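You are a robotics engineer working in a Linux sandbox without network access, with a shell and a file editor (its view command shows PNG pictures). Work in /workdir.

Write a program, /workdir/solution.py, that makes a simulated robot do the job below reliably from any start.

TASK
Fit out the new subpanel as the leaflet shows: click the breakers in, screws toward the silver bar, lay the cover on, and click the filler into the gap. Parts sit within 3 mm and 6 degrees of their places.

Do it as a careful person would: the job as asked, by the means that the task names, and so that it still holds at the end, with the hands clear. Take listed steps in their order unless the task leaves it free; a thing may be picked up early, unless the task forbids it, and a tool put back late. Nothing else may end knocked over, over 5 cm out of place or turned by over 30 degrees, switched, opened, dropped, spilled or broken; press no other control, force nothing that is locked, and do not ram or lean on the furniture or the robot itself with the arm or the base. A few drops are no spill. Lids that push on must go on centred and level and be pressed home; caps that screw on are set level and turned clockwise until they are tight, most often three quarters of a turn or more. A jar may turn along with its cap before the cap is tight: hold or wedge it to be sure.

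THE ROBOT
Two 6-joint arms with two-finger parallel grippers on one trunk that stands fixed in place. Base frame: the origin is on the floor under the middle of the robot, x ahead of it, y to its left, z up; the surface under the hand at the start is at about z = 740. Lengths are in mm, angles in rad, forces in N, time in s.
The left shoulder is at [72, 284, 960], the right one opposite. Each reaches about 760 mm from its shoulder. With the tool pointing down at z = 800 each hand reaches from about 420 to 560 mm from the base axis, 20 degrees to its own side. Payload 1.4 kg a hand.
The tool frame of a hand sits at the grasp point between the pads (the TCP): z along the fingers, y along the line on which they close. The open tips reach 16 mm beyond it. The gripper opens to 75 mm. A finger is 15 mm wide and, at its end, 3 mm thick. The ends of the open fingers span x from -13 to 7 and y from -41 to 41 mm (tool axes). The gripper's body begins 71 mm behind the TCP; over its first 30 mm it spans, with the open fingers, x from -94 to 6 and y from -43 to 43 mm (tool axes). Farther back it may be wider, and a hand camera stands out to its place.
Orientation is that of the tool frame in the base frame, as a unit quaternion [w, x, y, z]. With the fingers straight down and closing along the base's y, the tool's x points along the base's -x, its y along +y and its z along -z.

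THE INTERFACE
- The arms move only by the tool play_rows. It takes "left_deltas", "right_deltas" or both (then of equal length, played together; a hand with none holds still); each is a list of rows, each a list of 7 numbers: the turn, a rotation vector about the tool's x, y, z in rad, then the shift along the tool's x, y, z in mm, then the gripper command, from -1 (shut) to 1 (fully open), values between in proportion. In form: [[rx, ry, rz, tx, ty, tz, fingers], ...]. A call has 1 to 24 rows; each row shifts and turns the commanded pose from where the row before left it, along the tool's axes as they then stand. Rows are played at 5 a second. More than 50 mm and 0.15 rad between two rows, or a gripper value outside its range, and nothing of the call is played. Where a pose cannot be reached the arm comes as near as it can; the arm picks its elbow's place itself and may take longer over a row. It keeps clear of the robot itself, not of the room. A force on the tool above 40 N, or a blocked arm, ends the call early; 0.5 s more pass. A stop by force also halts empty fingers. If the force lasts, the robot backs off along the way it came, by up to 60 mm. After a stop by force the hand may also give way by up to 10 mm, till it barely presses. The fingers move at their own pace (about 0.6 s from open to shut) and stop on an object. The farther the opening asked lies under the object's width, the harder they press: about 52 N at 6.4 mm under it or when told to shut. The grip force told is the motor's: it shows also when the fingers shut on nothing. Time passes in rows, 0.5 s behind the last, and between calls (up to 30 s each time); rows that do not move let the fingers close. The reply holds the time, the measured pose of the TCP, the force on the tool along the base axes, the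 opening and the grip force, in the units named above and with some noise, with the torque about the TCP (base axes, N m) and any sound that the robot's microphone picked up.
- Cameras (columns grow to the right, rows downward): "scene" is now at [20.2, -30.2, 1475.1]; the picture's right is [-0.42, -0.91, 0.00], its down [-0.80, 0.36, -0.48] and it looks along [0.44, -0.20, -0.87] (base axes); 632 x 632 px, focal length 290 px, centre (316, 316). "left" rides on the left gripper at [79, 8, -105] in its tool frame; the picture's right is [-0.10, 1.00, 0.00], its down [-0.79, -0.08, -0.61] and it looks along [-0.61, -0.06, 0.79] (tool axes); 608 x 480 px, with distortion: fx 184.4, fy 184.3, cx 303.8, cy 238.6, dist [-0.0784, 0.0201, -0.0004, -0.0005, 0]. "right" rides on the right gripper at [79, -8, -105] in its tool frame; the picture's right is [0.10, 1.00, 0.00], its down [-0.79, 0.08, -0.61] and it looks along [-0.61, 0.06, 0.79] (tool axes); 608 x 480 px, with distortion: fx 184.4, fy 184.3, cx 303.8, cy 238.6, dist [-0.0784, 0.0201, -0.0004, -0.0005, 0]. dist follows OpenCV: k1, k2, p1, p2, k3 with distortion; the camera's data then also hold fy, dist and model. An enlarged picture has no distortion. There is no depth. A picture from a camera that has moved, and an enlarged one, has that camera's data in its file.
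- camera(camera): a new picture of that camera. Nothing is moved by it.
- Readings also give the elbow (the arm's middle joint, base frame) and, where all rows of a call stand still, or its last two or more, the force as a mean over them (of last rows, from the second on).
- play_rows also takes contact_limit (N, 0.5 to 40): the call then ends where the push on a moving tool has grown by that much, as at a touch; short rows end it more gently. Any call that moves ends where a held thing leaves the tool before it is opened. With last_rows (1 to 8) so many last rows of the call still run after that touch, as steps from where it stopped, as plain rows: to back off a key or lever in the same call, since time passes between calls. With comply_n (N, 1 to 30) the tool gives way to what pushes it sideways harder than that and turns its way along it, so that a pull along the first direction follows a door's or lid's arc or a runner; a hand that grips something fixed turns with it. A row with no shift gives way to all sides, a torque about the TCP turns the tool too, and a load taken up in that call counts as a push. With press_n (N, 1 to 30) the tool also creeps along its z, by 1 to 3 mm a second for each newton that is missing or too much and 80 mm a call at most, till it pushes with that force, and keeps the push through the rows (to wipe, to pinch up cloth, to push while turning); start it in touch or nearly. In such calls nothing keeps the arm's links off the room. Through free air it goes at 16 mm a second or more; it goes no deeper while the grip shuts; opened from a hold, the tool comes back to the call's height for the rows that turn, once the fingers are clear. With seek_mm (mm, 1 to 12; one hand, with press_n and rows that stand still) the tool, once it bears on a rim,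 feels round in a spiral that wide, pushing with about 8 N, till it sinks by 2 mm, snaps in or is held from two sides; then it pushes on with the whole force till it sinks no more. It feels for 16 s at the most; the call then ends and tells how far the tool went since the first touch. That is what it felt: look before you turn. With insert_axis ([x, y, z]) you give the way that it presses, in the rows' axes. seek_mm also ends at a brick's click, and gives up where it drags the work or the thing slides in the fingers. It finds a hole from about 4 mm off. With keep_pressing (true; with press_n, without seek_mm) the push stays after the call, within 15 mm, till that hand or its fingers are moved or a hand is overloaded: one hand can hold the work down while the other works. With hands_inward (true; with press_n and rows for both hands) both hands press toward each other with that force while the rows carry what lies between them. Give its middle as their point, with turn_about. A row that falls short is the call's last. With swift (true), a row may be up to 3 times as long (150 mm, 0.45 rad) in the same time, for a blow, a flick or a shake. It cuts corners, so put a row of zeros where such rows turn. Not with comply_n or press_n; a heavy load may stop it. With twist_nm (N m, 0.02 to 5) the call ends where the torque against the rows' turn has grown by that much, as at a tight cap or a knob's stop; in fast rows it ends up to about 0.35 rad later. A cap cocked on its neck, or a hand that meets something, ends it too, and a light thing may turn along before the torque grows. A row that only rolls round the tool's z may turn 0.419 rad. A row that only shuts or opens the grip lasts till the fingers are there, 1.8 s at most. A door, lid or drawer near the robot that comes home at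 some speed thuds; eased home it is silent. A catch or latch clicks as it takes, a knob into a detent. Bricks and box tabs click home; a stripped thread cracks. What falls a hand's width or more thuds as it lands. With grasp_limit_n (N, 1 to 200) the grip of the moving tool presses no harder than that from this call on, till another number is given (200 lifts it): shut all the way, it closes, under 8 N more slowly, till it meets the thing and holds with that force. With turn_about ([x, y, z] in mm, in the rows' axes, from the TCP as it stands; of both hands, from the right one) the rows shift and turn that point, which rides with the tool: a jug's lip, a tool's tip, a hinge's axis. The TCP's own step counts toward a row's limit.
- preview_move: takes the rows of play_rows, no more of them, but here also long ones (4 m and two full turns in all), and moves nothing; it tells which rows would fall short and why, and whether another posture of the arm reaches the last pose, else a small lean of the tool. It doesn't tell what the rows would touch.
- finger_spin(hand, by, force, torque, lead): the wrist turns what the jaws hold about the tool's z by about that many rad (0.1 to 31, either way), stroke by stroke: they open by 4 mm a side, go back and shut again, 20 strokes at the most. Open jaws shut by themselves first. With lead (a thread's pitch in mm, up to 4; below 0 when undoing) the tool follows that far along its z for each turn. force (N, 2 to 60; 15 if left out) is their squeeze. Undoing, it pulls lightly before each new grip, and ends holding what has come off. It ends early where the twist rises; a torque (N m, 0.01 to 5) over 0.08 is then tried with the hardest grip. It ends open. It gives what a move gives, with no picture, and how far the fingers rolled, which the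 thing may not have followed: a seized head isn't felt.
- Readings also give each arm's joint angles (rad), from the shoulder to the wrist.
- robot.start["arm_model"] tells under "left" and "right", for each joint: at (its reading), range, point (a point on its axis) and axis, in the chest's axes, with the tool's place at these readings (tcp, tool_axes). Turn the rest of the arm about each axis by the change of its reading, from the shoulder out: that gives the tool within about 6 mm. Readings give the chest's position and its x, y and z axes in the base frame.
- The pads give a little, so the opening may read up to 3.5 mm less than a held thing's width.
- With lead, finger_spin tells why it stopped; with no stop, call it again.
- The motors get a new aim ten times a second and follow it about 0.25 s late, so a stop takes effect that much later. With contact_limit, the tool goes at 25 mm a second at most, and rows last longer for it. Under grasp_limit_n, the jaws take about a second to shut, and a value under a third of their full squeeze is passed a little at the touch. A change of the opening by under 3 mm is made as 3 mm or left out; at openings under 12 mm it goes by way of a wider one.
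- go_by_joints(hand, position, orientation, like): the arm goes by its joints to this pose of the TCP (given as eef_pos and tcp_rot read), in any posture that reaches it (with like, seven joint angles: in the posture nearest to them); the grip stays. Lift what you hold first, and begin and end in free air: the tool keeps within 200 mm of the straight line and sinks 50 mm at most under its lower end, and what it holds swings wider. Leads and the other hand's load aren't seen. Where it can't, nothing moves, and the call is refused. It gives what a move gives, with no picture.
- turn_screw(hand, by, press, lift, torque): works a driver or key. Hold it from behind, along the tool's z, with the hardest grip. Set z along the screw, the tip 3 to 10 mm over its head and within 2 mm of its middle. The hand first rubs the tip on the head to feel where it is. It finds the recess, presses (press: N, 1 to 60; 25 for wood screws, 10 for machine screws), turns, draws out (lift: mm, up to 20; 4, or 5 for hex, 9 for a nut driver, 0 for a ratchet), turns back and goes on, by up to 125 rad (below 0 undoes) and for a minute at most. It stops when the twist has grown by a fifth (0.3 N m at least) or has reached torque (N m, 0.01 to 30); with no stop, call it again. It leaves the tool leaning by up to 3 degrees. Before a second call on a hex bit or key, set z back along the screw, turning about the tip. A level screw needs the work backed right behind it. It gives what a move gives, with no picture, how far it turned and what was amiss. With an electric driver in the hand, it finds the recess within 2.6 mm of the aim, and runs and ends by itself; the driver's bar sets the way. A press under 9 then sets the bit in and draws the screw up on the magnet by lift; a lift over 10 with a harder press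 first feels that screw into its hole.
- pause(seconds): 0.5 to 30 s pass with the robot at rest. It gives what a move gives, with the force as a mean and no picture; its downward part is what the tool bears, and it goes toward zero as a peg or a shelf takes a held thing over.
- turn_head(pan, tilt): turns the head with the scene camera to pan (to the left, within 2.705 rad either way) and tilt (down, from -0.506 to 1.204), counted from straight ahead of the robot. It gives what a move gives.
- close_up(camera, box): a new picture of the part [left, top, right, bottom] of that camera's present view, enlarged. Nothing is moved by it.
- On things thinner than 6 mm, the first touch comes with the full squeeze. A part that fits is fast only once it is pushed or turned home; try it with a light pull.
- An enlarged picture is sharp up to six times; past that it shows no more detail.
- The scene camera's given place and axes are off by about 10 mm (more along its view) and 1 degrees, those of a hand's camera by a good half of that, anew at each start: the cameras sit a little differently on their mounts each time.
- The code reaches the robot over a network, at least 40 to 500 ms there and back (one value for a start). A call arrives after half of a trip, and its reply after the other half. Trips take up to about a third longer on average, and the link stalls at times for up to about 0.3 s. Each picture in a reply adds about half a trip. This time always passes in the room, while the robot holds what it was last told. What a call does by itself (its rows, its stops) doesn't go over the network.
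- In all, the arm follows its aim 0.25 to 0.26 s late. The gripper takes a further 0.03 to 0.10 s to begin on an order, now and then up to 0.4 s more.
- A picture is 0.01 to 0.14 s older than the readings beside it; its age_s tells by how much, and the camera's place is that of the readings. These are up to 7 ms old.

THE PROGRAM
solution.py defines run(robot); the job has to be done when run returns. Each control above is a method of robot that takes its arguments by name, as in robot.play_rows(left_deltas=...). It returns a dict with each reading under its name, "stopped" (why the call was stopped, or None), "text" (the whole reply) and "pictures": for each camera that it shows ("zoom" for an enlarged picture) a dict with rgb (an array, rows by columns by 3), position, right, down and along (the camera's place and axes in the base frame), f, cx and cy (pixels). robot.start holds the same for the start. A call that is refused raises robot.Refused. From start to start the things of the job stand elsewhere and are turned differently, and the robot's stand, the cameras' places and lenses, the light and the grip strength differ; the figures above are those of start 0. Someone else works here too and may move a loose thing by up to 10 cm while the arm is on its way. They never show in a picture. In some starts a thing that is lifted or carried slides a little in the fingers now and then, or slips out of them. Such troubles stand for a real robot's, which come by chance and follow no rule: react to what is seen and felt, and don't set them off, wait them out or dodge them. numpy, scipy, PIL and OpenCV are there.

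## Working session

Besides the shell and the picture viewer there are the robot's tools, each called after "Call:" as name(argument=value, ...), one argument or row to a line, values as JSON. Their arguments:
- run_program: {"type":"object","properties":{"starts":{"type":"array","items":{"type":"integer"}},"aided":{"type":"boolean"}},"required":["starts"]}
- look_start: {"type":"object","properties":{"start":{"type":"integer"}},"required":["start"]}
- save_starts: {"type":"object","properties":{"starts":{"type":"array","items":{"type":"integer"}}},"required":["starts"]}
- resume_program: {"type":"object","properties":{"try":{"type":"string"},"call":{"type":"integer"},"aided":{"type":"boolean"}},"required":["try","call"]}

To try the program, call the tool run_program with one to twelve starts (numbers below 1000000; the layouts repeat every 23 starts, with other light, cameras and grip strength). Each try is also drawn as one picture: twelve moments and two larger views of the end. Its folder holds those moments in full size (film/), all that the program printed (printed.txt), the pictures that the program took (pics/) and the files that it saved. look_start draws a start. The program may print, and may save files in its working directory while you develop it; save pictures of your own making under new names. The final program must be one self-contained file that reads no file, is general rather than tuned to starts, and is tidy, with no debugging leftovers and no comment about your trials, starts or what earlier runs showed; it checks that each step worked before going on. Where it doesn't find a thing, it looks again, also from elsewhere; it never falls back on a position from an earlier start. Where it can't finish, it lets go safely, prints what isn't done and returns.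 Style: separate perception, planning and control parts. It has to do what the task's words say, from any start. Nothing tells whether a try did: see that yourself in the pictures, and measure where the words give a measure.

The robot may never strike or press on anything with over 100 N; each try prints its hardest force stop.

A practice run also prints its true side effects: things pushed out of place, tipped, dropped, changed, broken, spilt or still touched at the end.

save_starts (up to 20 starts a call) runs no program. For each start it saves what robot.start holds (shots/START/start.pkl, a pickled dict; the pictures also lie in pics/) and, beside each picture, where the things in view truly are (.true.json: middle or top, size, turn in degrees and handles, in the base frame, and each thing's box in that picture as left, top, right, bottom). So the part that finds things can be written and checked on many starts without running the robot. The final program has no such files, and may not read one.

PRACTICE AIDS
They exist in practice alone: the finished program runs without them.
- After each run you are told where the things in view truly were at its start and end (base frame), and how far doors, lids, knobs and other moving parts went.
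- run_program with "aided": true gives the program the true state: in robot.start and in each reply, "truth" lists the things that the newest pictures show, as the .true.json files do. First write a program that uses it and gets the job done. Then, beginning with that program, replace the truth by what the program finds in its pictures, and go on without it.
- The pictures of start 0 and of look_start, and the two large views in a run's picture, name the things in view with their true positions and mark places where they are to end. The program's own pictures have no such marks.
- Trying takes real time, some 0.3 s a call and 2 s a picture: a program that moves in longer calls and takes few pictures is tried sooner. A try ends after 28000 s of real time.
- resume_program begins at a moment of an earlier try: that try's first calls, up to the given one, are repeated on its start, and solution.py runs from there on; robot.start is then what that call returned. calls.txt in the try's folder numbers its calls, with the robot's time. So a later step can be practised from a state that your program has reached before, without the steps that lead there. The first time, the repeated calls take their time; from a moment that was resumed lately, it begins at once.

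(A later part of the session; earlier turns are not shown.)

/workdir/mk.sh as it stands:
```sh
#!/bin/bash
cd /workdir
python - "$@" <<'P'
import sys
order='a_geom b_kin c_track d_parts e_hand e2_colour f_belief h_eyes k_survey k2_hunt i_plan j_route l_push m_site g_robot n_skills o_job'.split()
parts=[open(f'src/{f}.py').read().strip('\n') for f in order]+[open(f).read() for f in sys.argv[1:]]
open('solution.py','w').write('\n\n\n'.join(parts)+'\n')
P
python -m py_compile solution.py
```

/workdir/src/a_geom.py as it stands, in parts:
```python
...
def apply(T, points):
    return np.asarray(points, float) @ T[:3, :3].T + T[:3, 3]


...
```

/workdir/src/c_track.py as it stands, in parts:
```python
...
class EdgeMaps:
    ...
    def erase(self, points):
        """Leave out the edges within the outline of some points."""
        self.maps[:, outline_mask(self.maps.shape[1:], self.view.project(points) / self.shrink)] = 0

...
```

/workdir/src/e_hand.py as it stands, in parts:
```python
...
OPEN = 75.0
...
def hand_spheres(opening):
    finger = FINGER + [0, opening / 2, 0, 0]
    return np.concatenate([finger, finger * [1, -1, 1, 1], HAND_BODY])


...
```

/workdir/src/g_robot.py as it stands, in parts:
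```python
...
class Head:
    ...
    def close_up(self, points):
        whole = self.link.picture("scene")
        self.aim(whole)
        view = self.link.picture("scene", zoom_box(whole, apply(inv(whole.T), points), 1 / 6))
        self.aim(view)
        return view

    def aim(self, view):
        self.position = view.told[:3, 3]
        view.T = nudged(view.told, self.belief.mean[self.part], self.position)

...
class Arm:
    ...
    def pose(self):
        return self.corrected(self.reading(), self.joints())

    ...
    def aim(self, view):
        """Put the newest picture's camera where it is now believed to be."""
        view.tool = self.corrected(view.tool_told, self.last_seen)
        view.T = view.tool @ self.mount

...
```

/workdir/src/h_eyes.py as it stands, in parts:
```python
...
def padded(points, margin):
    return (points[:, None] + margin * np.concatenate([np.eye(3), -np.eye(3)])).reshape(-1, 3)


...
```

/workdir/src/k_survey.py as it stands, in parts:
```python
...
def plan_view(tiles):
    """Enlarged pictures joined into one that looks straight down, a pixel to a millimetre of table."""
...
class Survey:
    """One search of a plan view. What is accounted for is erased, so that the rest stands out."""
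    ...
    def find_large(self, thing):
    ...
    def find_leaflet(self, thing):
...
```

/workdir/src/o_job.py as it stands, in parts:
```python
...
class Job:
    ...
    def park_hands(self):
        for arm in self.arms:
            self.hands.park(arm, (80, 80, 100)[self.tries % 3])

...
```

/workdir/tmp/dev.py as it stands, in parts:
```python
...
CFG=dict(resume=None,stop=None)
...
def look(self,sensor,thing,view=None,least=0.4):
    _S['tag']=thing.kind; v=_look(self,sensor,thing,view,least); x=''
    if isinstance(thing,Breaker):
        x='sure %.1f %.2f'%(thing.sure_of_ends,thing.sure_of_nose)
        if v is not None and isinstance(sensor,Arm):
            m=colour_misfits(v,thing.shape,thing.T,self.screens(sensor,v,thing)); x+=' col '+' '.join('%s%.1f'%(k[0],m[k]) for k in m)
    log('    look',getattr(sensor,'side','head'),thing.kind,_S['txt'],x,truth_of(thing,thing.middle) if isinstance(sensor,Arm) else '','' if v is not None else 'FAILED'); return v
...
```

```bash
cd /workdir; ls runs/051_start26/pics | head -30; ls tmp/*.png tmp/*.jpg 2>/dev/null | head -40; python - <<'E'
import cv2,numpy as np,glob
f=sorted(glob.glob('/workdir/runs/051_start26/pics/*zoom.png'))[:4]
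cv2.imwrite('/workdir/tmp/a.png',np.hstack([cv2.imread(x) for x in f[1:3]]))
E
```

```text
000_left.json
000_left.png
000_right.json
000_right.png
000_scene.json
000_scene.png
005_zoom.json
005_zoom.png
006_zoom.json
006_zoom.png
007_zoom.json
007_zoom.png
008_zoom.json
008_zoom.png
009_zoom.json
009_zoom.png
010_zoom.json
010_zoom.png
011_zoom.json
011_zoom.png
012_zoom.json
012_zoom.png
015_zoom.json
015_zoom.png
016_zoom.json
016_zoom.png
017_zoom.json
017_zoom.png
018_zoom.json
018_zoom.png
tmp/a.png
tmp/b.png
```

View /workdir/tmp/a.png

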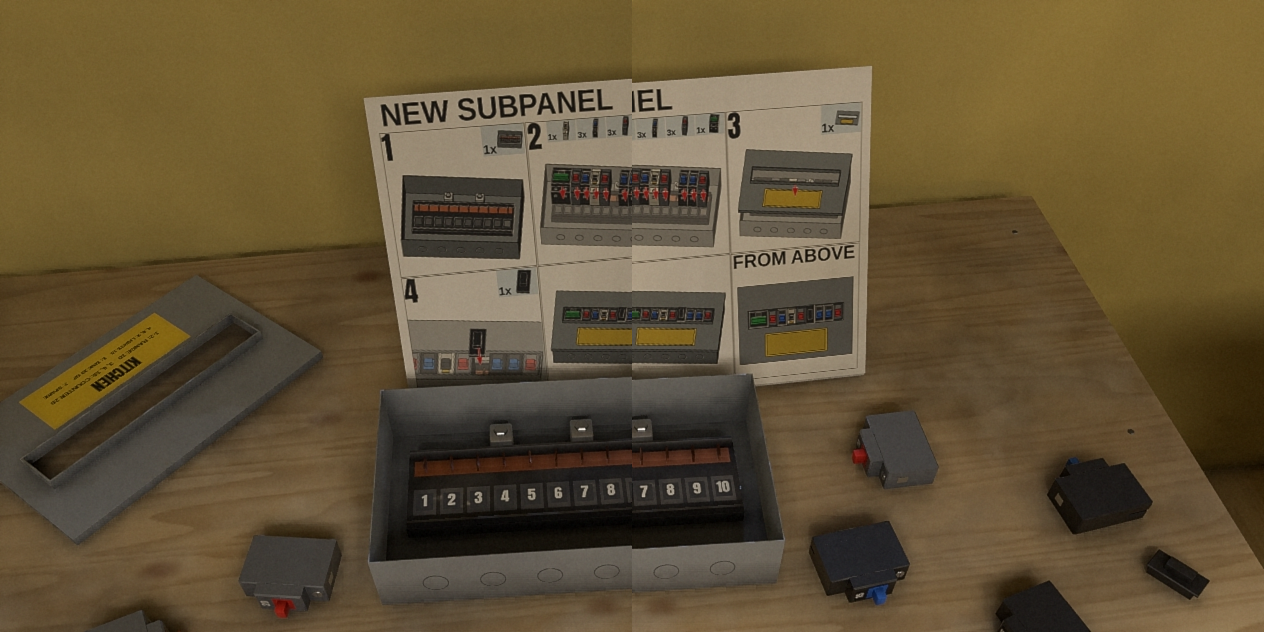

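```bash
cd /workdir; cat src/e2_colour.py; sed -n '/^class View/,/^class Block/p' src/c_track.py | head -70; cat > tmp/cfg.py <<'E'
def main(job):
    s=job.site
    job.park_hands()
    tiles=job.head.tiles(); plan=plan_view(tiles); job.head.aim(plan)
    survey=Survey(job.eyes,job.head,plan,plan,[],120)
    for arm in job.arms: survey.erase(padded(apply(arm.pose(), hand_spheres(OPEN)[:, :3]), 45))
    for t in (s.leaflet,s.panel,s.cover,s.leaflet):
        if t.anchor is None: survey.find_leaflet(t) if t is s.leaflet else survey.find_large(t)
    whole=job.head.close_up(s.leaflet.corners); job.eyes.look(job.head,s.leaflet,whole)
    cell=job.head.close_up(apply(s.leaflet.T,np.array([[70.,0,0],[212,140,0]])))
    d=lambda v:dict(rgb=v.rgb,f=v.f,centre=v.centre,T=v.T,told=v.told)
    pickle.dump(dict(plan=d(plan),whole=d(whole),cell=d(cell),T=s.leaflet.T),open('leaf.pkl','wb'))
CFG['main']=main
E
./mk.sh tmp/dev.py tmp/cfg.py
```

```text
# ======================================================================================
# Perception: colours
# ======================================================================================

# Redness and greenness of the toggle against the body, and the body's brightness against the table.
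COLOURS = {"twenty": (0.9, -0.3, -0.1), "fifteen": (-0.6, 0.0, -0.7),
           "ground fault": (0.0, 0.0, 0.4), "double": (-0.1, 0.45, -0.75)}


def body_tones(view, shape, T, solids):
    """The tone of a part's first block, and that of the table round it."""
    pixels = face_pixels(view, shape, T, shape.blocks[0].skin(4, 2), solids)
    radius = 0.7 * shape.size
    ring = np.array([rot_z(a) @ [radius, 0, 0] for a in range(0, 360, 12)]) + [*apply(T, shape.middle)[:2], TABLE]
    ground = np.median(view.sample(view.tone, view.project(ring)), 0)
    return (np.median(view.sample(view.tone, pixels), 0) if len(pixels) else ground), ground


def read_toggle(view, shape, T, solids):
    """The toggle's tone, and how much (-1 to 1) its place speaks for T against T reversed."""
    poses, toggle = [T, T @ HALF_TURN], shape.blocks[2]
    shared, own = [], []
    for mine, other in (poses, poses[::-1]):
        pixels = face_pixels(view, shape, mine, toggle.skin(1.2, 0.8), solids)
        outline = cv2.convexHull(view.project(apply(other, toggle.corners())).astype(np.float32))
        both = np.array([cv2.pointPolygonTest(outline, p.tolist(), False) > 0 for p in pixels], bool)
        if min(both.sum(), (~both).sum()) < 3:
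            return None, 0.0
        tones = view.sample(view.tone, pixels)
        shared.append(tones[both])
        own.append(tones[~both])
    tone = np.median(np.concatenate(shared), 0)
    as_is, reverse = (np.linalg.norm((t - tone) @ (np.eye(3) - 0.25), axis=1).mean() for t in own)
    return tone, (reverse - as_is) / (reverse + as_is + 0.15)


def colour_misfits(view, shape, T, solids):
    """How badly a breaker's colours suit each kind."""
    body, ground = body_tones(view, shape, T, solids)
    toggle = read_toggle(view, shape, T, solids)[0]
    red, green, blue = np.full(3, np.nan) if toggle is None else toggle - body
    seen = np.array([red - blue, green - (red + blue) / 2, np.mean(body - ground)])
    return {kind: np.nansum(np.log1p(((seen - expected) / [0.3, 0.2, 0.25]) ** 2)) for kind, expected in COLOURS.items()}
class View:
    """A picture and the camera that took it."""

    def __init__(self, picture, T=None):
        self.rgb = picture["rgb"]
        self.height, self.width = self.rgb.shape[:2]
        self.f = np.array([picture["f"], picture.get("fy", picture["f"])], float)
        self.centre = np.array([picture["cx"], picture["cy"]], float) - 0.5
        self.dist = np.array(picture.get("dist", np.zeros(5)), float)
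        u, _, vt = np.linalg.svd(np.stack([picture[k] for k in ("right", "down", "along")], 1))
        self.told = pose(u @ vt, picture["position"])
        self.T = self.told if T is None else T
        self.tone = blurred(np.log(self.rgb.astype(np.float32) + 24), 0.7)

    def pixels(self, local):
        """Pixels of points given in the camera's own frame."""
        xy = local[..., :2] / np.maximum(local[..., 2:], 1e-3)
        if self.dist.any():
            k1, k2, p1, p2, _ = self.dist
            x, y = xy[..., 0], xy[..., 1]
            r2 = x * x + y * y
            scale = 1 + k1 * r2 + k2 * r2 * r2
            xy = np.stack([x * scale + 2 * p1 * x * y + p2 * (r2 + 2 * x * x),
                           y * scale + p1 * (r2 + 2 * y * y) + 2 * p2 * x * y], -1)
        return xy * self.f + self.centre

    def project(self, points):
        return self.pixels(apply(inv(self.T), points))

    def inside(self, pixels, margin=2):
        return ((pixels >= margin) & (pixels <= np.array([self.width, self.height]) - 1 - margin)).all(-1)

    def on_plane(self, pixels, height):
        """Where the rays through undistorted pixels meet a level plane."""
        xy = (np.asarray(pixels, float) - self.centre) / self.f
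        rays = np.concatenate([xy, np.ones_like(xy[..., :1])], -1) @ self.T[:3, :3].T
        return self.T[:3, 3] + rays * (height - self.T[2, 3]) / rays[..., 2:]

    def sample(self, image, pixels):
        flat = np.asarray(pixels, np.float32).reshape(-1, 2)
        rows = -(-len(flat) // 1024)
        grid = np.resize(flat, (max(rows, 1), 1024, 2))
        values = cv2.remap(image, grid, None, cv2.INTER_LINEAR, borderMode=cv2.BORDER_REPLICATE)
        values = values.reshape(grid.shape[0] * 1024, -1)[:len(flat)]
        return values.reshape(np.shape(pixels)[:-1] + image.shape[2:])


class Block:
```

Call:
run_program(
  starts=[0,1,2,26,4,5,6,7,31,9,10,11],
  aided=true,
)

```text
start 0: the program ran to its end; ended at 24 s after 18 calls; force stops 0; side effects: none; picture: runs/052_start0/film.png
truly, at the start (base frame, mm): new subpanel middle [429.0, -278.0, 774.0], turned -6.0 degrees; subpanel cover middle [726.0, 78.0, 750.0], turned -5.0 degrees; double breaker middle [486.0, 134.0, 765.0], turned -97.0 degrees; twenty amp breaker middle [328.0, 104.0, 752.0], turned -103.0 degrees; fifteen amp breaker middle [582.0, -536.0, 752.0], turned 64.0 degrees; ground fault breaker middle [473.0, -8.0, 752.0], turned -87.0 degrees; twenty amp breaker middle [332.0, -65.0, 752.0], turned -158.0 degrees; fifteen amp breaker middle [617.0, -704.0, 752.0], turned -145.0 degrees; fifteen amp breaker middle [427.0, -566.0, 752.0], turned 78.0 degrees; twenty amp breaker middle [281.0, -635.0, 752.0], turned -108.0 degrees; filler plate middle [483.0, -796.0, 750.0], turned -177.0 degrees
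truly, at the end (base frame, mm): new subpanel middle [429.0, -278.0, 774.0], turned -6.0 degrees; subpanel cover middle [726.0, 78.0, 750.0], turned -5.0 degrees; double breaker middle [486.0, 134.0, 765.0], turned -97.0 degrees; twenty amp breaker middle [328.0, 104.0, 752.0], turned -103.0 degrees; fifteen amp breaker middle [582.0, -536.0, 752.0], turned 64.0 degrees; ground fault breaker middle [473.0, -8.0, 752.0], turned -87.0 degrees; twenty amp breaker middle [332.0, -65.0, 752.0], turned -158.0 degrees; fifteen amp breaker middle [617.0, -704.0, 752.0], turned -145.0 degrees; fifteen amp breaker middle [427.0, -566.0, 752.0], turned 78.0 degrees; twenty amp breaker middle [281.0, -635.0, 752.0], turned -108.0 degrees; filler plate middle [483.0, -796.0, 750.0], turned -177.0 degrees

start 1: the program ran to its end; ended at 18 s after 16 calls; force stops 0; side effects: none; picture: runs/052_start1/film.png
truly, at the start (base frame, mm): new subpanel middle [586.0, -29.0, 774.0], turned 82.0 degrees; subpanel cover middle [743.0, 353.0, 750.0], turned -62.0 degrees; double breaker middle [358.0, 256.0, 765.0], turned -146.0 degrees; twenty amp breaker middle [486.0, 331.0, 752.0], turned 6.0 degrees; fifteen amp breaker middle [595.0, -497.0, 752.0], turned -126.0 degrees; ground fault breaker middle [414.0, 144.0, 752.0], turned -69.0 degrees; twenty amp breaker middle [378.0, 43.0, 752.0], turned 12.0 degrees; fifteen amp breaker middle [382.0, -92.0, 752.0], turned -11.0 degrees; fifteen amp breaker middle [456.0, -258.0, 752.0], turned 47.0 degrees; twenty amp breaker middle [405.0, -441.0, 752.0], turned 7.0 degrees; filler plate middle [557.0, -359.0, 750.0], turned 75.0 degrees
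truly, at the end (base frame, mm): new subpanel middle [586.0, -29.0, 774.0], turned 82.0 degrees; subpanel cover middle [743.0, 353.0, 750.0], turned -62.0 degrees; double breaker middle [358.0, 256.0, 765.0], turned -146.0 degrees; twenty amp breaker middle [486.0, 331.0, 752.0], turned 6.0 degrees; fifteen amp breaker middle [595.0, -497.0, 752.0], turned -126.0 degrees; ground fault breaker middle [414.0, 144.0, 752.0], turned -69.0 degrees; twenty amp breaker middle [378.0, 43.0, 752.0], turned 12.0 degrees; fifteen amp breaker middle [382.0, -92.0, 752.0], turned -11.0 degrees; fifteen amp breaker middle [456.0, -258.0, 752.0], turned 47.0 degrees; twenty amp breaker middle [405.0, -441.0, 752.0], turned 7.0 degrees; filler plate middle [557.0, -359.0, 750.0], turned 75.0 degrees

start 2: the program ran to its end; ended at 26 s after 18 calls; force stops 0; side effects: none; picture: runs/052_start2/film.png
truly, at the start (base frame, mm): new subpanel middle [395.0, -198.0, 774.0], turned -173.0 degrees; subpanel cover middle [684.0, 155.0, 750.0], turned 110.0 degrees; double breaker middle [447.0, 268.0, 765.0], turned -82.0 degrees; twenty amp breaker middle [284.0, 142.0, 752.0], turned -113.0 degrees; fifteen amp breaker middle [304.0, -455.0, 752.0], turned 151.0 degrees; ground fault breaker middle [339.0, -3.0, 752.0], turned 79.0 degrees; twenty amp breaker middle [423.0, 143.0, 752.0], turned -67.0 degrees; fifteen amp breaker middle [587.0, -576.0, 752.0], turned 104.0 degrees; fifteen amp breaker middle [550.0, -378.0, 752.0], turned -137.0 degrees; twenty amp breaker middle [449.0, -430.0, 752.0], turned 177.0 degrees; filler plate middle [410.0, -597.0, 750.0], turned -142.0 degrees
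truly, at the end (base frame, mm): new subpanel middle [395.0, -198.0, 774.0], turned -173.0 degrees; subpanel cover middle [684.0, 155.0, 750.0], turned 110.0 degrees; double breaker middle [447.0, 268.0, 765.0], turned -82.0 degrees; twenty amp breaker middle [284.0, 142.0, 752.0], turned -113.0 degrees; fifteen amp breaker middle [304.0, -455.0, 752.0], turned 151.0 degrees; ground fault breaker middle [339.0, -3.0, 752.0], turned 79.0 degrees; twenty amp breaker middle [423.0, 143.0, 752.0], turned -67.0 degrees; fifteen amp breaker middle [587.0, -576.0, 752.0], turned 104.0 degrees; fifteen amp breaker middle [550.0, -378.0, 752.0], turned -137.0 degrees; twenty amp breaker middle [449.0, -430.0, 752.0], turned 177.0 degrees; filler plate middle [410.0, -597.0, 750.0], turned -142.0 degrees

start 26: the program ran to its end; ended at 18 s after 15 calls; force stops 0; side effects: none; picture: runs/052_start26/film.png
truly, at the start (base frame, mm): new subpanel middle [591.0, -60.0, 774.0], turned -94.0 degrees; subpanel cover middle [789.0, 340.0, 750.0], turned 135.0 degrees; double breaker middle [403.0, 407.0, 765.0], turned -145.0 degrees; twenty amp breaker middle [534.0, 179.0, 752.0], turned -164.0 degrees; fifteen amp breaker middle [479.0, -284.0, 752.0], turned -146.0 degrees; ground fault breaker middle [316.0, 184.0, 752.0], turned 0.0 degrees; twenty amp breaker middle [470.0, 300.0, 752.0], turned -44.0 degrees; fifteen amp breaker middle [389.0, -416.0, 752.0], turned 133.0 degrees; fifteen amp breaker middle [535.0, -531.0, 752.0], turned 35.0 degrees; twenty amp breaker middle [611.0, -347.0, 752.0], turned 118.0 degrees; filler plate middle [433.0, -569.0, 750.0], turned -52.0 degrees
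truly, at the end (base frame, mm): new subpanel middle [591.0, -60.0, 774.0], turned -94.0 degrees; subpanel cover middle [789.0, 340.0, 750.0], turned 135.0 degrees; double breaker middle [403.0, 407.0, 765.0], turned -145.0 degrees; twenty amp breaker middle [534.0, 179.0, 752.0], turned -164.0 degrees; fifteen amp breaker middle [479.0, -284.0, 752.0], turned -146.0 degrees; ground fault breaker middle [316.0, 184.0, 752.0], turned 0.0 degrees; twenty amp breaker middle [470.0, 300.0, 752.0], turned -44.0 degrees; fifteen amp breaker middle [389.0, -416.0, 752.0], turned 133.0 degrees; fifteen amp breaker middle [535.0, -531.0, 752.0], turned 35.0 degrees; twenty amp breaker middle [611.0, -347.0, 752.0], turned 118.0 degrees; filler plate middle [433.0, -569.0, 750.0], turned -52.0 degrees

start 4: the program ran to its end; ended at 25 s after 17 calls; force stops 0; side effects: none; picture: runs/052_start4/film.png
truly, at the start (base frame, mm): new subpanel middle [553.0, -74.0, 774.0], turned -93.0 degrees; subpanel cover middle [735.0, 283.0, 750.0], turned -174.0 degrees; double breaker middle [397.0, 377.0, 765.0], turned -70.0 degrees; twenty amp breaker middle [334.0, 98.0, 752.0], turned 165.0 degrees; fifteen amp breaker middle [342.0, -543.0, 752.0], turned -13.0 degrees; ground fault breaker middle [426.0, 248.0, 778.0], turned -103.0 degrees; twenty amp breaker middle [348.0, -6.0, 752.0], turned 159.0 degrees; fifteen amp breaker middle [587.0, -591.0, 752.0], turned -82.0 degrees; fifteen amp breaker middle [382.0, -368.0, 752.0], turned 34.0 degrees; twenty amp breaker middle [292.0, -137.0, 752.0], turned -115.0 degrees; filler plate middle [626.0, -475.0, 750.0], turned 73.0 degrees
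truly, at the end (base frame, mm): new subpanel middle [553.0, -74.0, 774.0], turned -93.0 degrees; subpanel cover middle [735.0, 283.0, 750.0], turned -174.0 degrees; double breaker middle [397.0, 377.0, 765.0], turned -70.0 degrees; twenty amp breaker middle [334.0, 98.0, 752.0], turned 165.0 degrees; fifteen amp breaker middle [342.0, -543.0, 752.0], turned -13.0 degrees; ground fault breaker middle [426.0, 248.0, 778.0], turned -103.0 degrees; twenty amp breaker middle [348.0, -6.0, 752.0], turned 159.0 degrees; fifteen amp breaker middle [587.0, -591.0, 752.0], turned -82.0 degrees; fifteen amp breaker middle [382.0, -368.0, 752.0], turned 34.0 degrees; twenty amp breaker middle [292.0, -137.0, 752.0], turned -115.0 degrees; filler plate middle [626.0, -475.0, 750.0], turned 73.0 degrees

start 5: the program ran to its end; ended at 23 s after 16 calls; force stops 0; side effects: none; picture: runs/052_start5/film.png
truly, at the start (base frame, mm): new subpanel middle [455.0, -227.0, 774.0], turned -10.0 degrees; subpanel cover middle [776.0, 146.0, 750.0], turned -95.0 degrees; double breaker middle [496.0, 255.0, 765.0], turned 34.0 degrees; twenty amp breaker middle [514.0, -3.0, 752.0], turned -106.0 degrees; fifteen amp breaker middle [540.0, -665.0, 752.0], turned -44.0 degrees; ground fault breaker middle [521.0, 178.0, 752.0], turned -147.0 degrees; twenty amp breaker middle [379.0, 60.0, 752.0], turned 11.0 degrees; fifteen amp breaker middle [493.0, -554.0, 752.0], turned 151.0 degrees; fifteen amp breaker middle [394.0, -695.0, 752.0], turned -113.0 degrees; twenty amp breaker middle [488.0, -446.0, 752.0], turned 110.0 degrees; filler plate middle [723.0, -606.0, 750.0], turned -125.0 degrees
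truly, at the end (base frame, mm): new subpanel middle [455.0, -227.0, 774.0], turned -10.0 degrees; subpanel cover middle [776.0, 146.0, 750.0], turned -95.0 degrees; double breaker middle [496.0, 255.0, 765.0], turned 34.0 degrees; twenty amp breaker middle [514.0, -3.0, 752.0], turned -106.0 degrees; fifteen amp breaker middle [540.0, -665.0, 752.0], turned -44.0 degrees; ground fault breaker middle [521.0, 178.0, 752.0], turned -147.0 degrees; twenty amp breaker middle [379.0, 60.0, 752.0], turned 11.0 degrees; fifteen amp breaker middle [493.0, -554.0, 752.0], turned 151.0 degrees; fifteen amp breaker middle [394.0, -695.0, 752.0], turned -113.0 degrees; twenty amp breaker middle [488.0, -446.0, 752.0], turned 110.0 degrees; filler plate middle [723.0, -606.0, 750.0], turned -125.0 degrees

start 6: the program ran to its end; ended at 22 s after 17 calls; force stops 0; side effects: none; picture: runs/052_start6/film.png
truly, at the start (base frame, mm): new subpanel middle [578.0, -34.0, 774.0], turned -88.0 degrees; subpanel cover middle [782.0, 345.0, 750.0], turned 74.0 degrees; double breaker middle [423.0, 402.0, 765.0], turned -14.0 degrees; twenty amp breaker middle [354.0, 190.0, 752.0], turned 37.0 degrees; fifteen amp breaker middle [331.0, -514.0, 752.0], turned 53.0 degrees; ground fault breaker middle [386.0, 9.0, 752.0], turned -140.0 degrees; twenty amp breaker middle [551.0, 308.0, 752.0], turned 69.0 degrees; fifteen amp breaker middle [640.0, -264.0, 752.0], turned -76.0 degrees; fifteen amp breaker middle [353.0, -98.0, 752.0], turned 36.0 degrees; twenty amp breaker middle [501.0, -249.0, 752.0], turned -74.0 degrees; filler plate middle [629.0, -439.0, 750.0], turned -76.0 degrees
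truly, at the end (base frame, mm): new subpanel middle [578.0, -34.0, 774.0], turned -88.0 degrees; subpanel cover middle [782.0, 345.0, 750.0], turned 74.0 degrees; double breaker middle [423.0, 402.0, 765.0], turned -14.0 degrees; twenty amp breaker middle [354.0, 190.0, 752.0], turned 37.0 degrees; fifteen amp breaker middle [331.0, -514.0, 752.0], turned 53.0 degrees; ground fault breaker middle [386.0, 9.0, 752.0], turned -140.0 degrees; twenty amp breaker middle [551.0, 308.0, 752.0], turned 69.0 degrees; fifteen amp breaker middle [640.0, -264.0, 752.0], turned -76.0 degrees; fifteen amp breaker middle [353.0, -98.0, 752.0], turned 36.0 degrees; twenty amp breaker middle [501.0, -249.0, 752.0], turned -74.0 degrees; filler plate middle [629.0, -439.0, 750.0], turned -76.0 degrees

start 7: the program ran to its end; ended at 18 s after 15 calls; force stops 0; side effects: none; picture: runs/052_start7/film.png
truly, at the start (base frame, mm): new subpanel middle [543.0, -116.0, 774.0], turned 86.0 degrees; subpanel cover middle [681.0, 338.0, 750.0], turned 84.0 degrees; double breaker middle [466.0, 394.0, 765.0], turned -154.0 degrees; twenty amp breaker middle [341.0, 253.0, 752.0], turned 168.0 degrees; fifteen amp breaker middle [681.0, -438.0, 752.0], turned 18.0 degrees; ground fault breaker middle [471.0, 147.0, 752.0], turned 8.0 degrees; twenty amp breaker middle [341.0, -12.0, 752.0], turned 64.0 degrees; fifteen amp breaker middle [373.0, -556.0, 752.0], turned 24.0 degrees; fifteen amp breaker middle [439.0, -421.0, 752.0], turned 29.0 degrees; twenty amp breaker middle [303.0, -316.0, 752.0], turned 93.0 degrees; filler plate middle [543.0, -316.0, 750.0], turned 89.0 degrees
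truly, at the end (base frame, mm): new subpanel middle [543.0, -116.0, 774.0], turned 86.0 degrees; subpanel cover middle [681.0, 338.0, 750.0], turned 84.0 degrees; double breaker middle [466.0, 394.0, 765.0], turned -154.0 degrees; twenty amp breaker middle [341.0, 253.0, 752.0], turned 168.0 degrees; fifteen amp breaker middle [681.0, -438.0, 752.0], turned 18.0 degrees; ground fault breaker middle [471.0, 147.0, 752.0], turned 8.0 degrees; twenty amp breaker middle [341.0, -12.0, 752.0], turned 64.0 degrees; fifteen amp breaker middle [373.0, -556.0, 752.0], turned 24.0 degrees; fifteen amp breaker middle [439.0, -421.0, 752.0], turned 29.0 degrees; twenty amp breaker middle [303.0, -316.0, 752.0], turned 93.0 degrees; filler plate middle [543.0, -316.0, 750.0], turned 89.0 degrees

start 31: the program ran to its end; ended at 21 s after 18 calls; force stops 0; side effects: none; picture: runs/052_start31/film.png
truly, at the start (base frame, mm): new subpanel middle [370.0, -201.0, 774.0], turned 5.0 degrees; subpanel cover middle [737.0, 116.0, 750.0], turned 117.0 degrees; double breaker middle [504.0, 211.0, 765.0], turned 52.0 degrees; twenty amp breaker middle [461.0, -16.0, 752.0], turned -45.0 degrees; fifteen amp breaker middle [482.0, -383.0, 752.0], turned 178.0 degrees; ground fault breaker middle [470.0, 60.0, 752.0], turned -21.0 degrees; twenty amp breaker middle [602.0, -258.0, 752.0], turned -110.0 degrees; fifteen amp breaker middle [449.0, -513.0, 752.0], turned -41.0 degrees; fifteen amp breaker middle [297.0, -602.0, 752.0], turned 172.0 degrees; twenty amp breaker middle [367.0, -375.0, 752.0], turned 125.0 degrees; filler plate middle [553.0, -729.0, 750.0], turned -21.0 degrees
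truly, at the end (base frame, mm): new subpanel middle [370.0, -201.0, 774.0], turned 5.0 degrees; subpanel cover middle [737.0, 116.0, 750.0], turned 117.0 degrees; double breaker middle [504.0, 211.0, 765.0], turned 52.0 degrees; twenty amp breaker middle [461.0, -16.0, 752.0], turned -45.0 degrees; fifteen amp breaker middle [482.0, -383.0, 752.0], turned 178.0 degrees; ground fault breaker middle [470.0, 60.0, 752.0], turned -21.0 degrees; twenty amp breaker middle [602.0, -258.0, 752.0], turned -110.0 degrees; fifteen amp breaker middle [449.0, -513.0, 752.0], turned -41.0 degrees; fifteen amp breaker middle [297.0, -602.0, 752.0], turned 172.0 degrees; twenty amp breaker middle [367.0, -375.0, 752.0], turned 125.0 degrees; filler plate middle [553.0, -729.0, 750.0], turned -21.0 degrees

start 9: the program ran to its end; ended at 24 s after 16 calls; force stops 0; side effects: none; picture: runs/052_start9/film.png
truly, at the start (base frame, mm): new subpanel middle [595.0, -61.0, 774.0], turned -84.0 degrees; subpanel cover middle [778.0, 352.0, 750.0], turned -7.0 degrees; double breaker middle [430.0, 240.0, 765.0], turned -128.0 degrees; twenty amp breaker middle [346.0, 418.0, 752.0], turned -142.0 degrees; fifteen amp breaker middle [408.0, 20.0, 752.0], turned -87.0 degrees; ground fault breaker middle [672.0, 162.0, 752.0], turned -51.0 degrees; twenty amp breaker middle [488.0, 391.0, 752.0], turned -15.0 degrees; fifteen amp breaker middle [538.0, -533.0, 752.0], turned -131.0 degrees; fifteen amp breaker middle [476.0, -290.0, 752.0], turned -148.0 degrees; twenty amp breaker middle [644.0, -318.0, 752.0], turned 11.0 degrees; filler plate middle [346.0, -350.0, 750.0], turned 127.0 degrees
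truly, at the end (base frame, mm): new subpanel middle [595.0, -61.0, 774.0], turned -84.0 degrees; subpanel cover middle [778.0, 352.0, 750.0], turned -7.0 degrees; double breaker middle [430.0, 240.0, 765.0], turned -128.0 degrees; twenty amp breaker middle [346.0, 418.0, 752.0], turned -142.0 degrees; fifteen amp breaker middle [408.0, 20.0, 752.0], turned -87.0 degrees; ground fault breaker middle [672.0, 162.0, 752.0], turned -51.0 degrees; twenty amp breaker middle [488.0, 391.0, 752.0], turned -15.0 degrees; fifteen amp breaker middle [538.0, -533.0, 752.0], turned -131.0 degrees; fifteen amp breaker middle [476.0, -290.0, 752.0], turned -148.0 degrees; twenty amp breaker middle [644.0, -318.0, 752.0], turned 11.0 degrees; filler plate middle [346.0, -350.0, 750.0], turned 127.0 degrees

start 10: the program ran to its end; ended at 29 s after 18 calls; force stops 0; side effects: none; picture: runs/052_start10/film.png
truly, at the start (base frame, mm): new subpanel middle [422.0, -249.0, 774.0], turned -7.0 degrees; subpanel cover middle [725.0, 192.0, 750.0], turned 83.0 degrees; double breaker middle [463.0, 292.0, 765.0], turned -141.0 degrees; twenty amp breaker middle [287.0, 135.0, 752.0], turned 68.0 degrees; fifteen amp breaker middle [566.0, -585.0, 752.0], turned 175.0 degrees; ground fault breaker middle [507.0, 29.0, 752.0], turned 157.0 degrees; twenty amp breaker middle [289.0, -64.0, 752.0], turned -92.0 degrees; fifteen amp breaker middle [319.0, -440.0, 752.0], turned 132.0 degrees; fifteen amp breaker middle [427.0, -651.0, 752.0], turned -33.0 degrees; twenty amp breaker middle [456.0, -462.0, 752.0], turned -132.0 degrees; filler plate middle [562.0, -414.0, 750.0], turned 39.0 degrees
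truly, at the end (base frame, mm): new subpanel middle [422.0, -249.0, 774.0], turned -7.0 degrees; subpanel cover middle [725.0, 192.0, 750.0], turned 83.0 degrees; double breaker middle [463.0, 292.0, 765.0], turned -141.0 degrees; twenty amp breaker middle [287.0, 135.0, 752.0], turned 68.0 degrees; fifteen amp breaker middle [566.0, -585.0, 752.0], turned 175.0 degrees; ground fault breaker middle [507.0, 29.0, 752.0], turned 157.0 degrees; twenty amp breaker middle [289.0, -64.0, 752.0], turned -92.0 degrees; fifteen amp breaker middle [319.0, -440.0, 752.0], turned 132.0 degrees; fifteen amp breaker middle [427.0, -651.0, 752.0], turned -33.0 degrees; twenty amp breaker middle [456.0, -462.0, 752.0], turned -132.0 degrees; filler plate middle [562.0, -414.0, 750.0], turned 39.0 degrees

start 11: the program ran to its end; ended at 18 s after 16 calls; force stops 0; side effects: none; picture: runs/052_start11/film.png
truly, at the start (base frame, mm): new subpanel middle [492.0, -245.0, 774.0], turned 170.0 degrees; subpanel cover middle [743.0, 167.0, 750.0], turned 23.0 degrees; double breaker middle [407.0, 291.0, 765.0], turned 123.0 degrees; twenty amp breaker middle [427.0, -65.0, 752.0], turned -137.0 degrees; fifteen amp breaker middle [668.0, -593.0, 752.0], turned 111.0 degrees; ground fault breaker middle [412.0, 56.0, 752.0], turned -80.0 degrees; twenty amp breaker middle [292.0, 46.0, 752.0], turned -135.0 degrees; fifteen amp breaker middle [348.0, -469.0, 752.0], turned 131.0 degrees; fifteen amp breaker middle [457.0, -522.0, 752.0], turned 111.0 degrees; twenty amp breaker middle [581.0, -451.0, 752.0], turned -9.0 degrees; filler plate middle [554.0, -683.0, 750.0], turned -59.0 degrees
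truly, at the end (base frame, mm): new subpanel middle [492.0, -245.0, 774.0], turned 170.0 degrees; subpanel cover middle [743.0, 167.0, 750.0], turned 23.0 degrees; double breaker middle [407.0, 291.0, 765.0], turned 123.0 degrees; twenty amp breaker middle [427.0, -65.0, 752.0], turned -137.0 degrees; fifteen amp breaker middle [668.0, -593.0, 752.0], turned 111.0 degrees; ground fault breaker middle [412.0, 56.0, 752.0], turned -80.0 degrees; twenty amp breaker middle [292.0, 46.0, 752.0], turned -135.0 degrees; fifteen amp breaker middle [348.0, -469.0, 752.0], turned 131.0 degrees; fifteen amp breaker middle [457.0, -522.0, 752.0], turned 111.0 degrees; twenty amp breaker middle [581.0, -451.0, 752.0], turned -9.0 degrees; filler plate middle [554.0, -683.0, 750.0], turned -59.0 degrees
```

```bash
cd /workdir && ls && wc -l src/*.py && cat mk.sh && cat tmp/cfg.py && ls runs | tail -15 && df -h . | tail -1
```

```text
__pycache__
lg.sh
m.py
mk.sh
mont.py
pics
runs
shots
solution.py
src
start0
tmp
   112 src/a_geom.py
    96 src/b_kin.py
   375 src/c_track.py
   104 src/d_parts.py
    43 src/e2_colour.py
    52 src/e_hand.py
   134 src/f_belief.py
   227 src/g_robot.py
   122 src/h_eyes.py
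    81 src/i_plan.py
   235 src/j_route.py
   132 src/k2_hunt.py
   188 src/k_survey.py
   114 src/l_push.py
   193 src/m_site.py
   280 src/n_skills.py
   281 src/o_job.py
  2769 total
#!/bin/bash
cd /workdir
python - "$@" <<'P'
import sys
order='a_geom b_kin c_track d_parts e_hand e2_colour f_belief h_eyes k_survey k2_hunt i_plan j_route l_push m_site g_robot n_skills o_job'.split()
parts=[open(f'src/{f}.py').read().strip('\n') for f in order]+[open(f).read() for f in sys.argv[1:]]
open('solution.py','w').write('\n\n\n'.join(parts)+'\n')
P
python -m py_compile solution.py
def main(job):
    s=job.site
    job.park_hands()
    tiles=job.head.tiles(); plan=plan_view(tiles); job.head.aim(plan)
    survey=Survey(job.eyes,job.head,plan,plan,[],120)
    for arm in job.arms: survey.erase(padded(apply(arm.pose(), hand_spheres(OPEN)[:, :3]), 45))
    for t in (s.leaflet,s.panel,s.cover,s.leaflet):
        if t.anchor is None: survey.find_leaflet(t) if t is s.leaflet else survey.find_large(t)
    whole=job.head.close_up(s.leaflet.corners); job.eyes.look(job.head,s.leaflet,whole)
    cell=job.head.close_up(apply(s.leaflet.T,np.array([[70.,0,0],[212,140,0]])))
    d=lambda v:dict(rgb=v.rgb,f=v.f,centre=v.centre,T=v.T,told=v.told)
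    pickle.dump(dict(plan=d(plan),whole=d(whole),cell=d(cell),T=s.leaflet.T),open('leaf.pkl','wb'))
CFG['main']=main
051_start11
051_start26
051_start32
052_start0
052_start1
052_start10
052_start11
052_start2
052_start26
052_start31
052_start4
052_start5
052_start6
052_start7
052_start9
/dev/vda        252G   15G   68G  18% /
```

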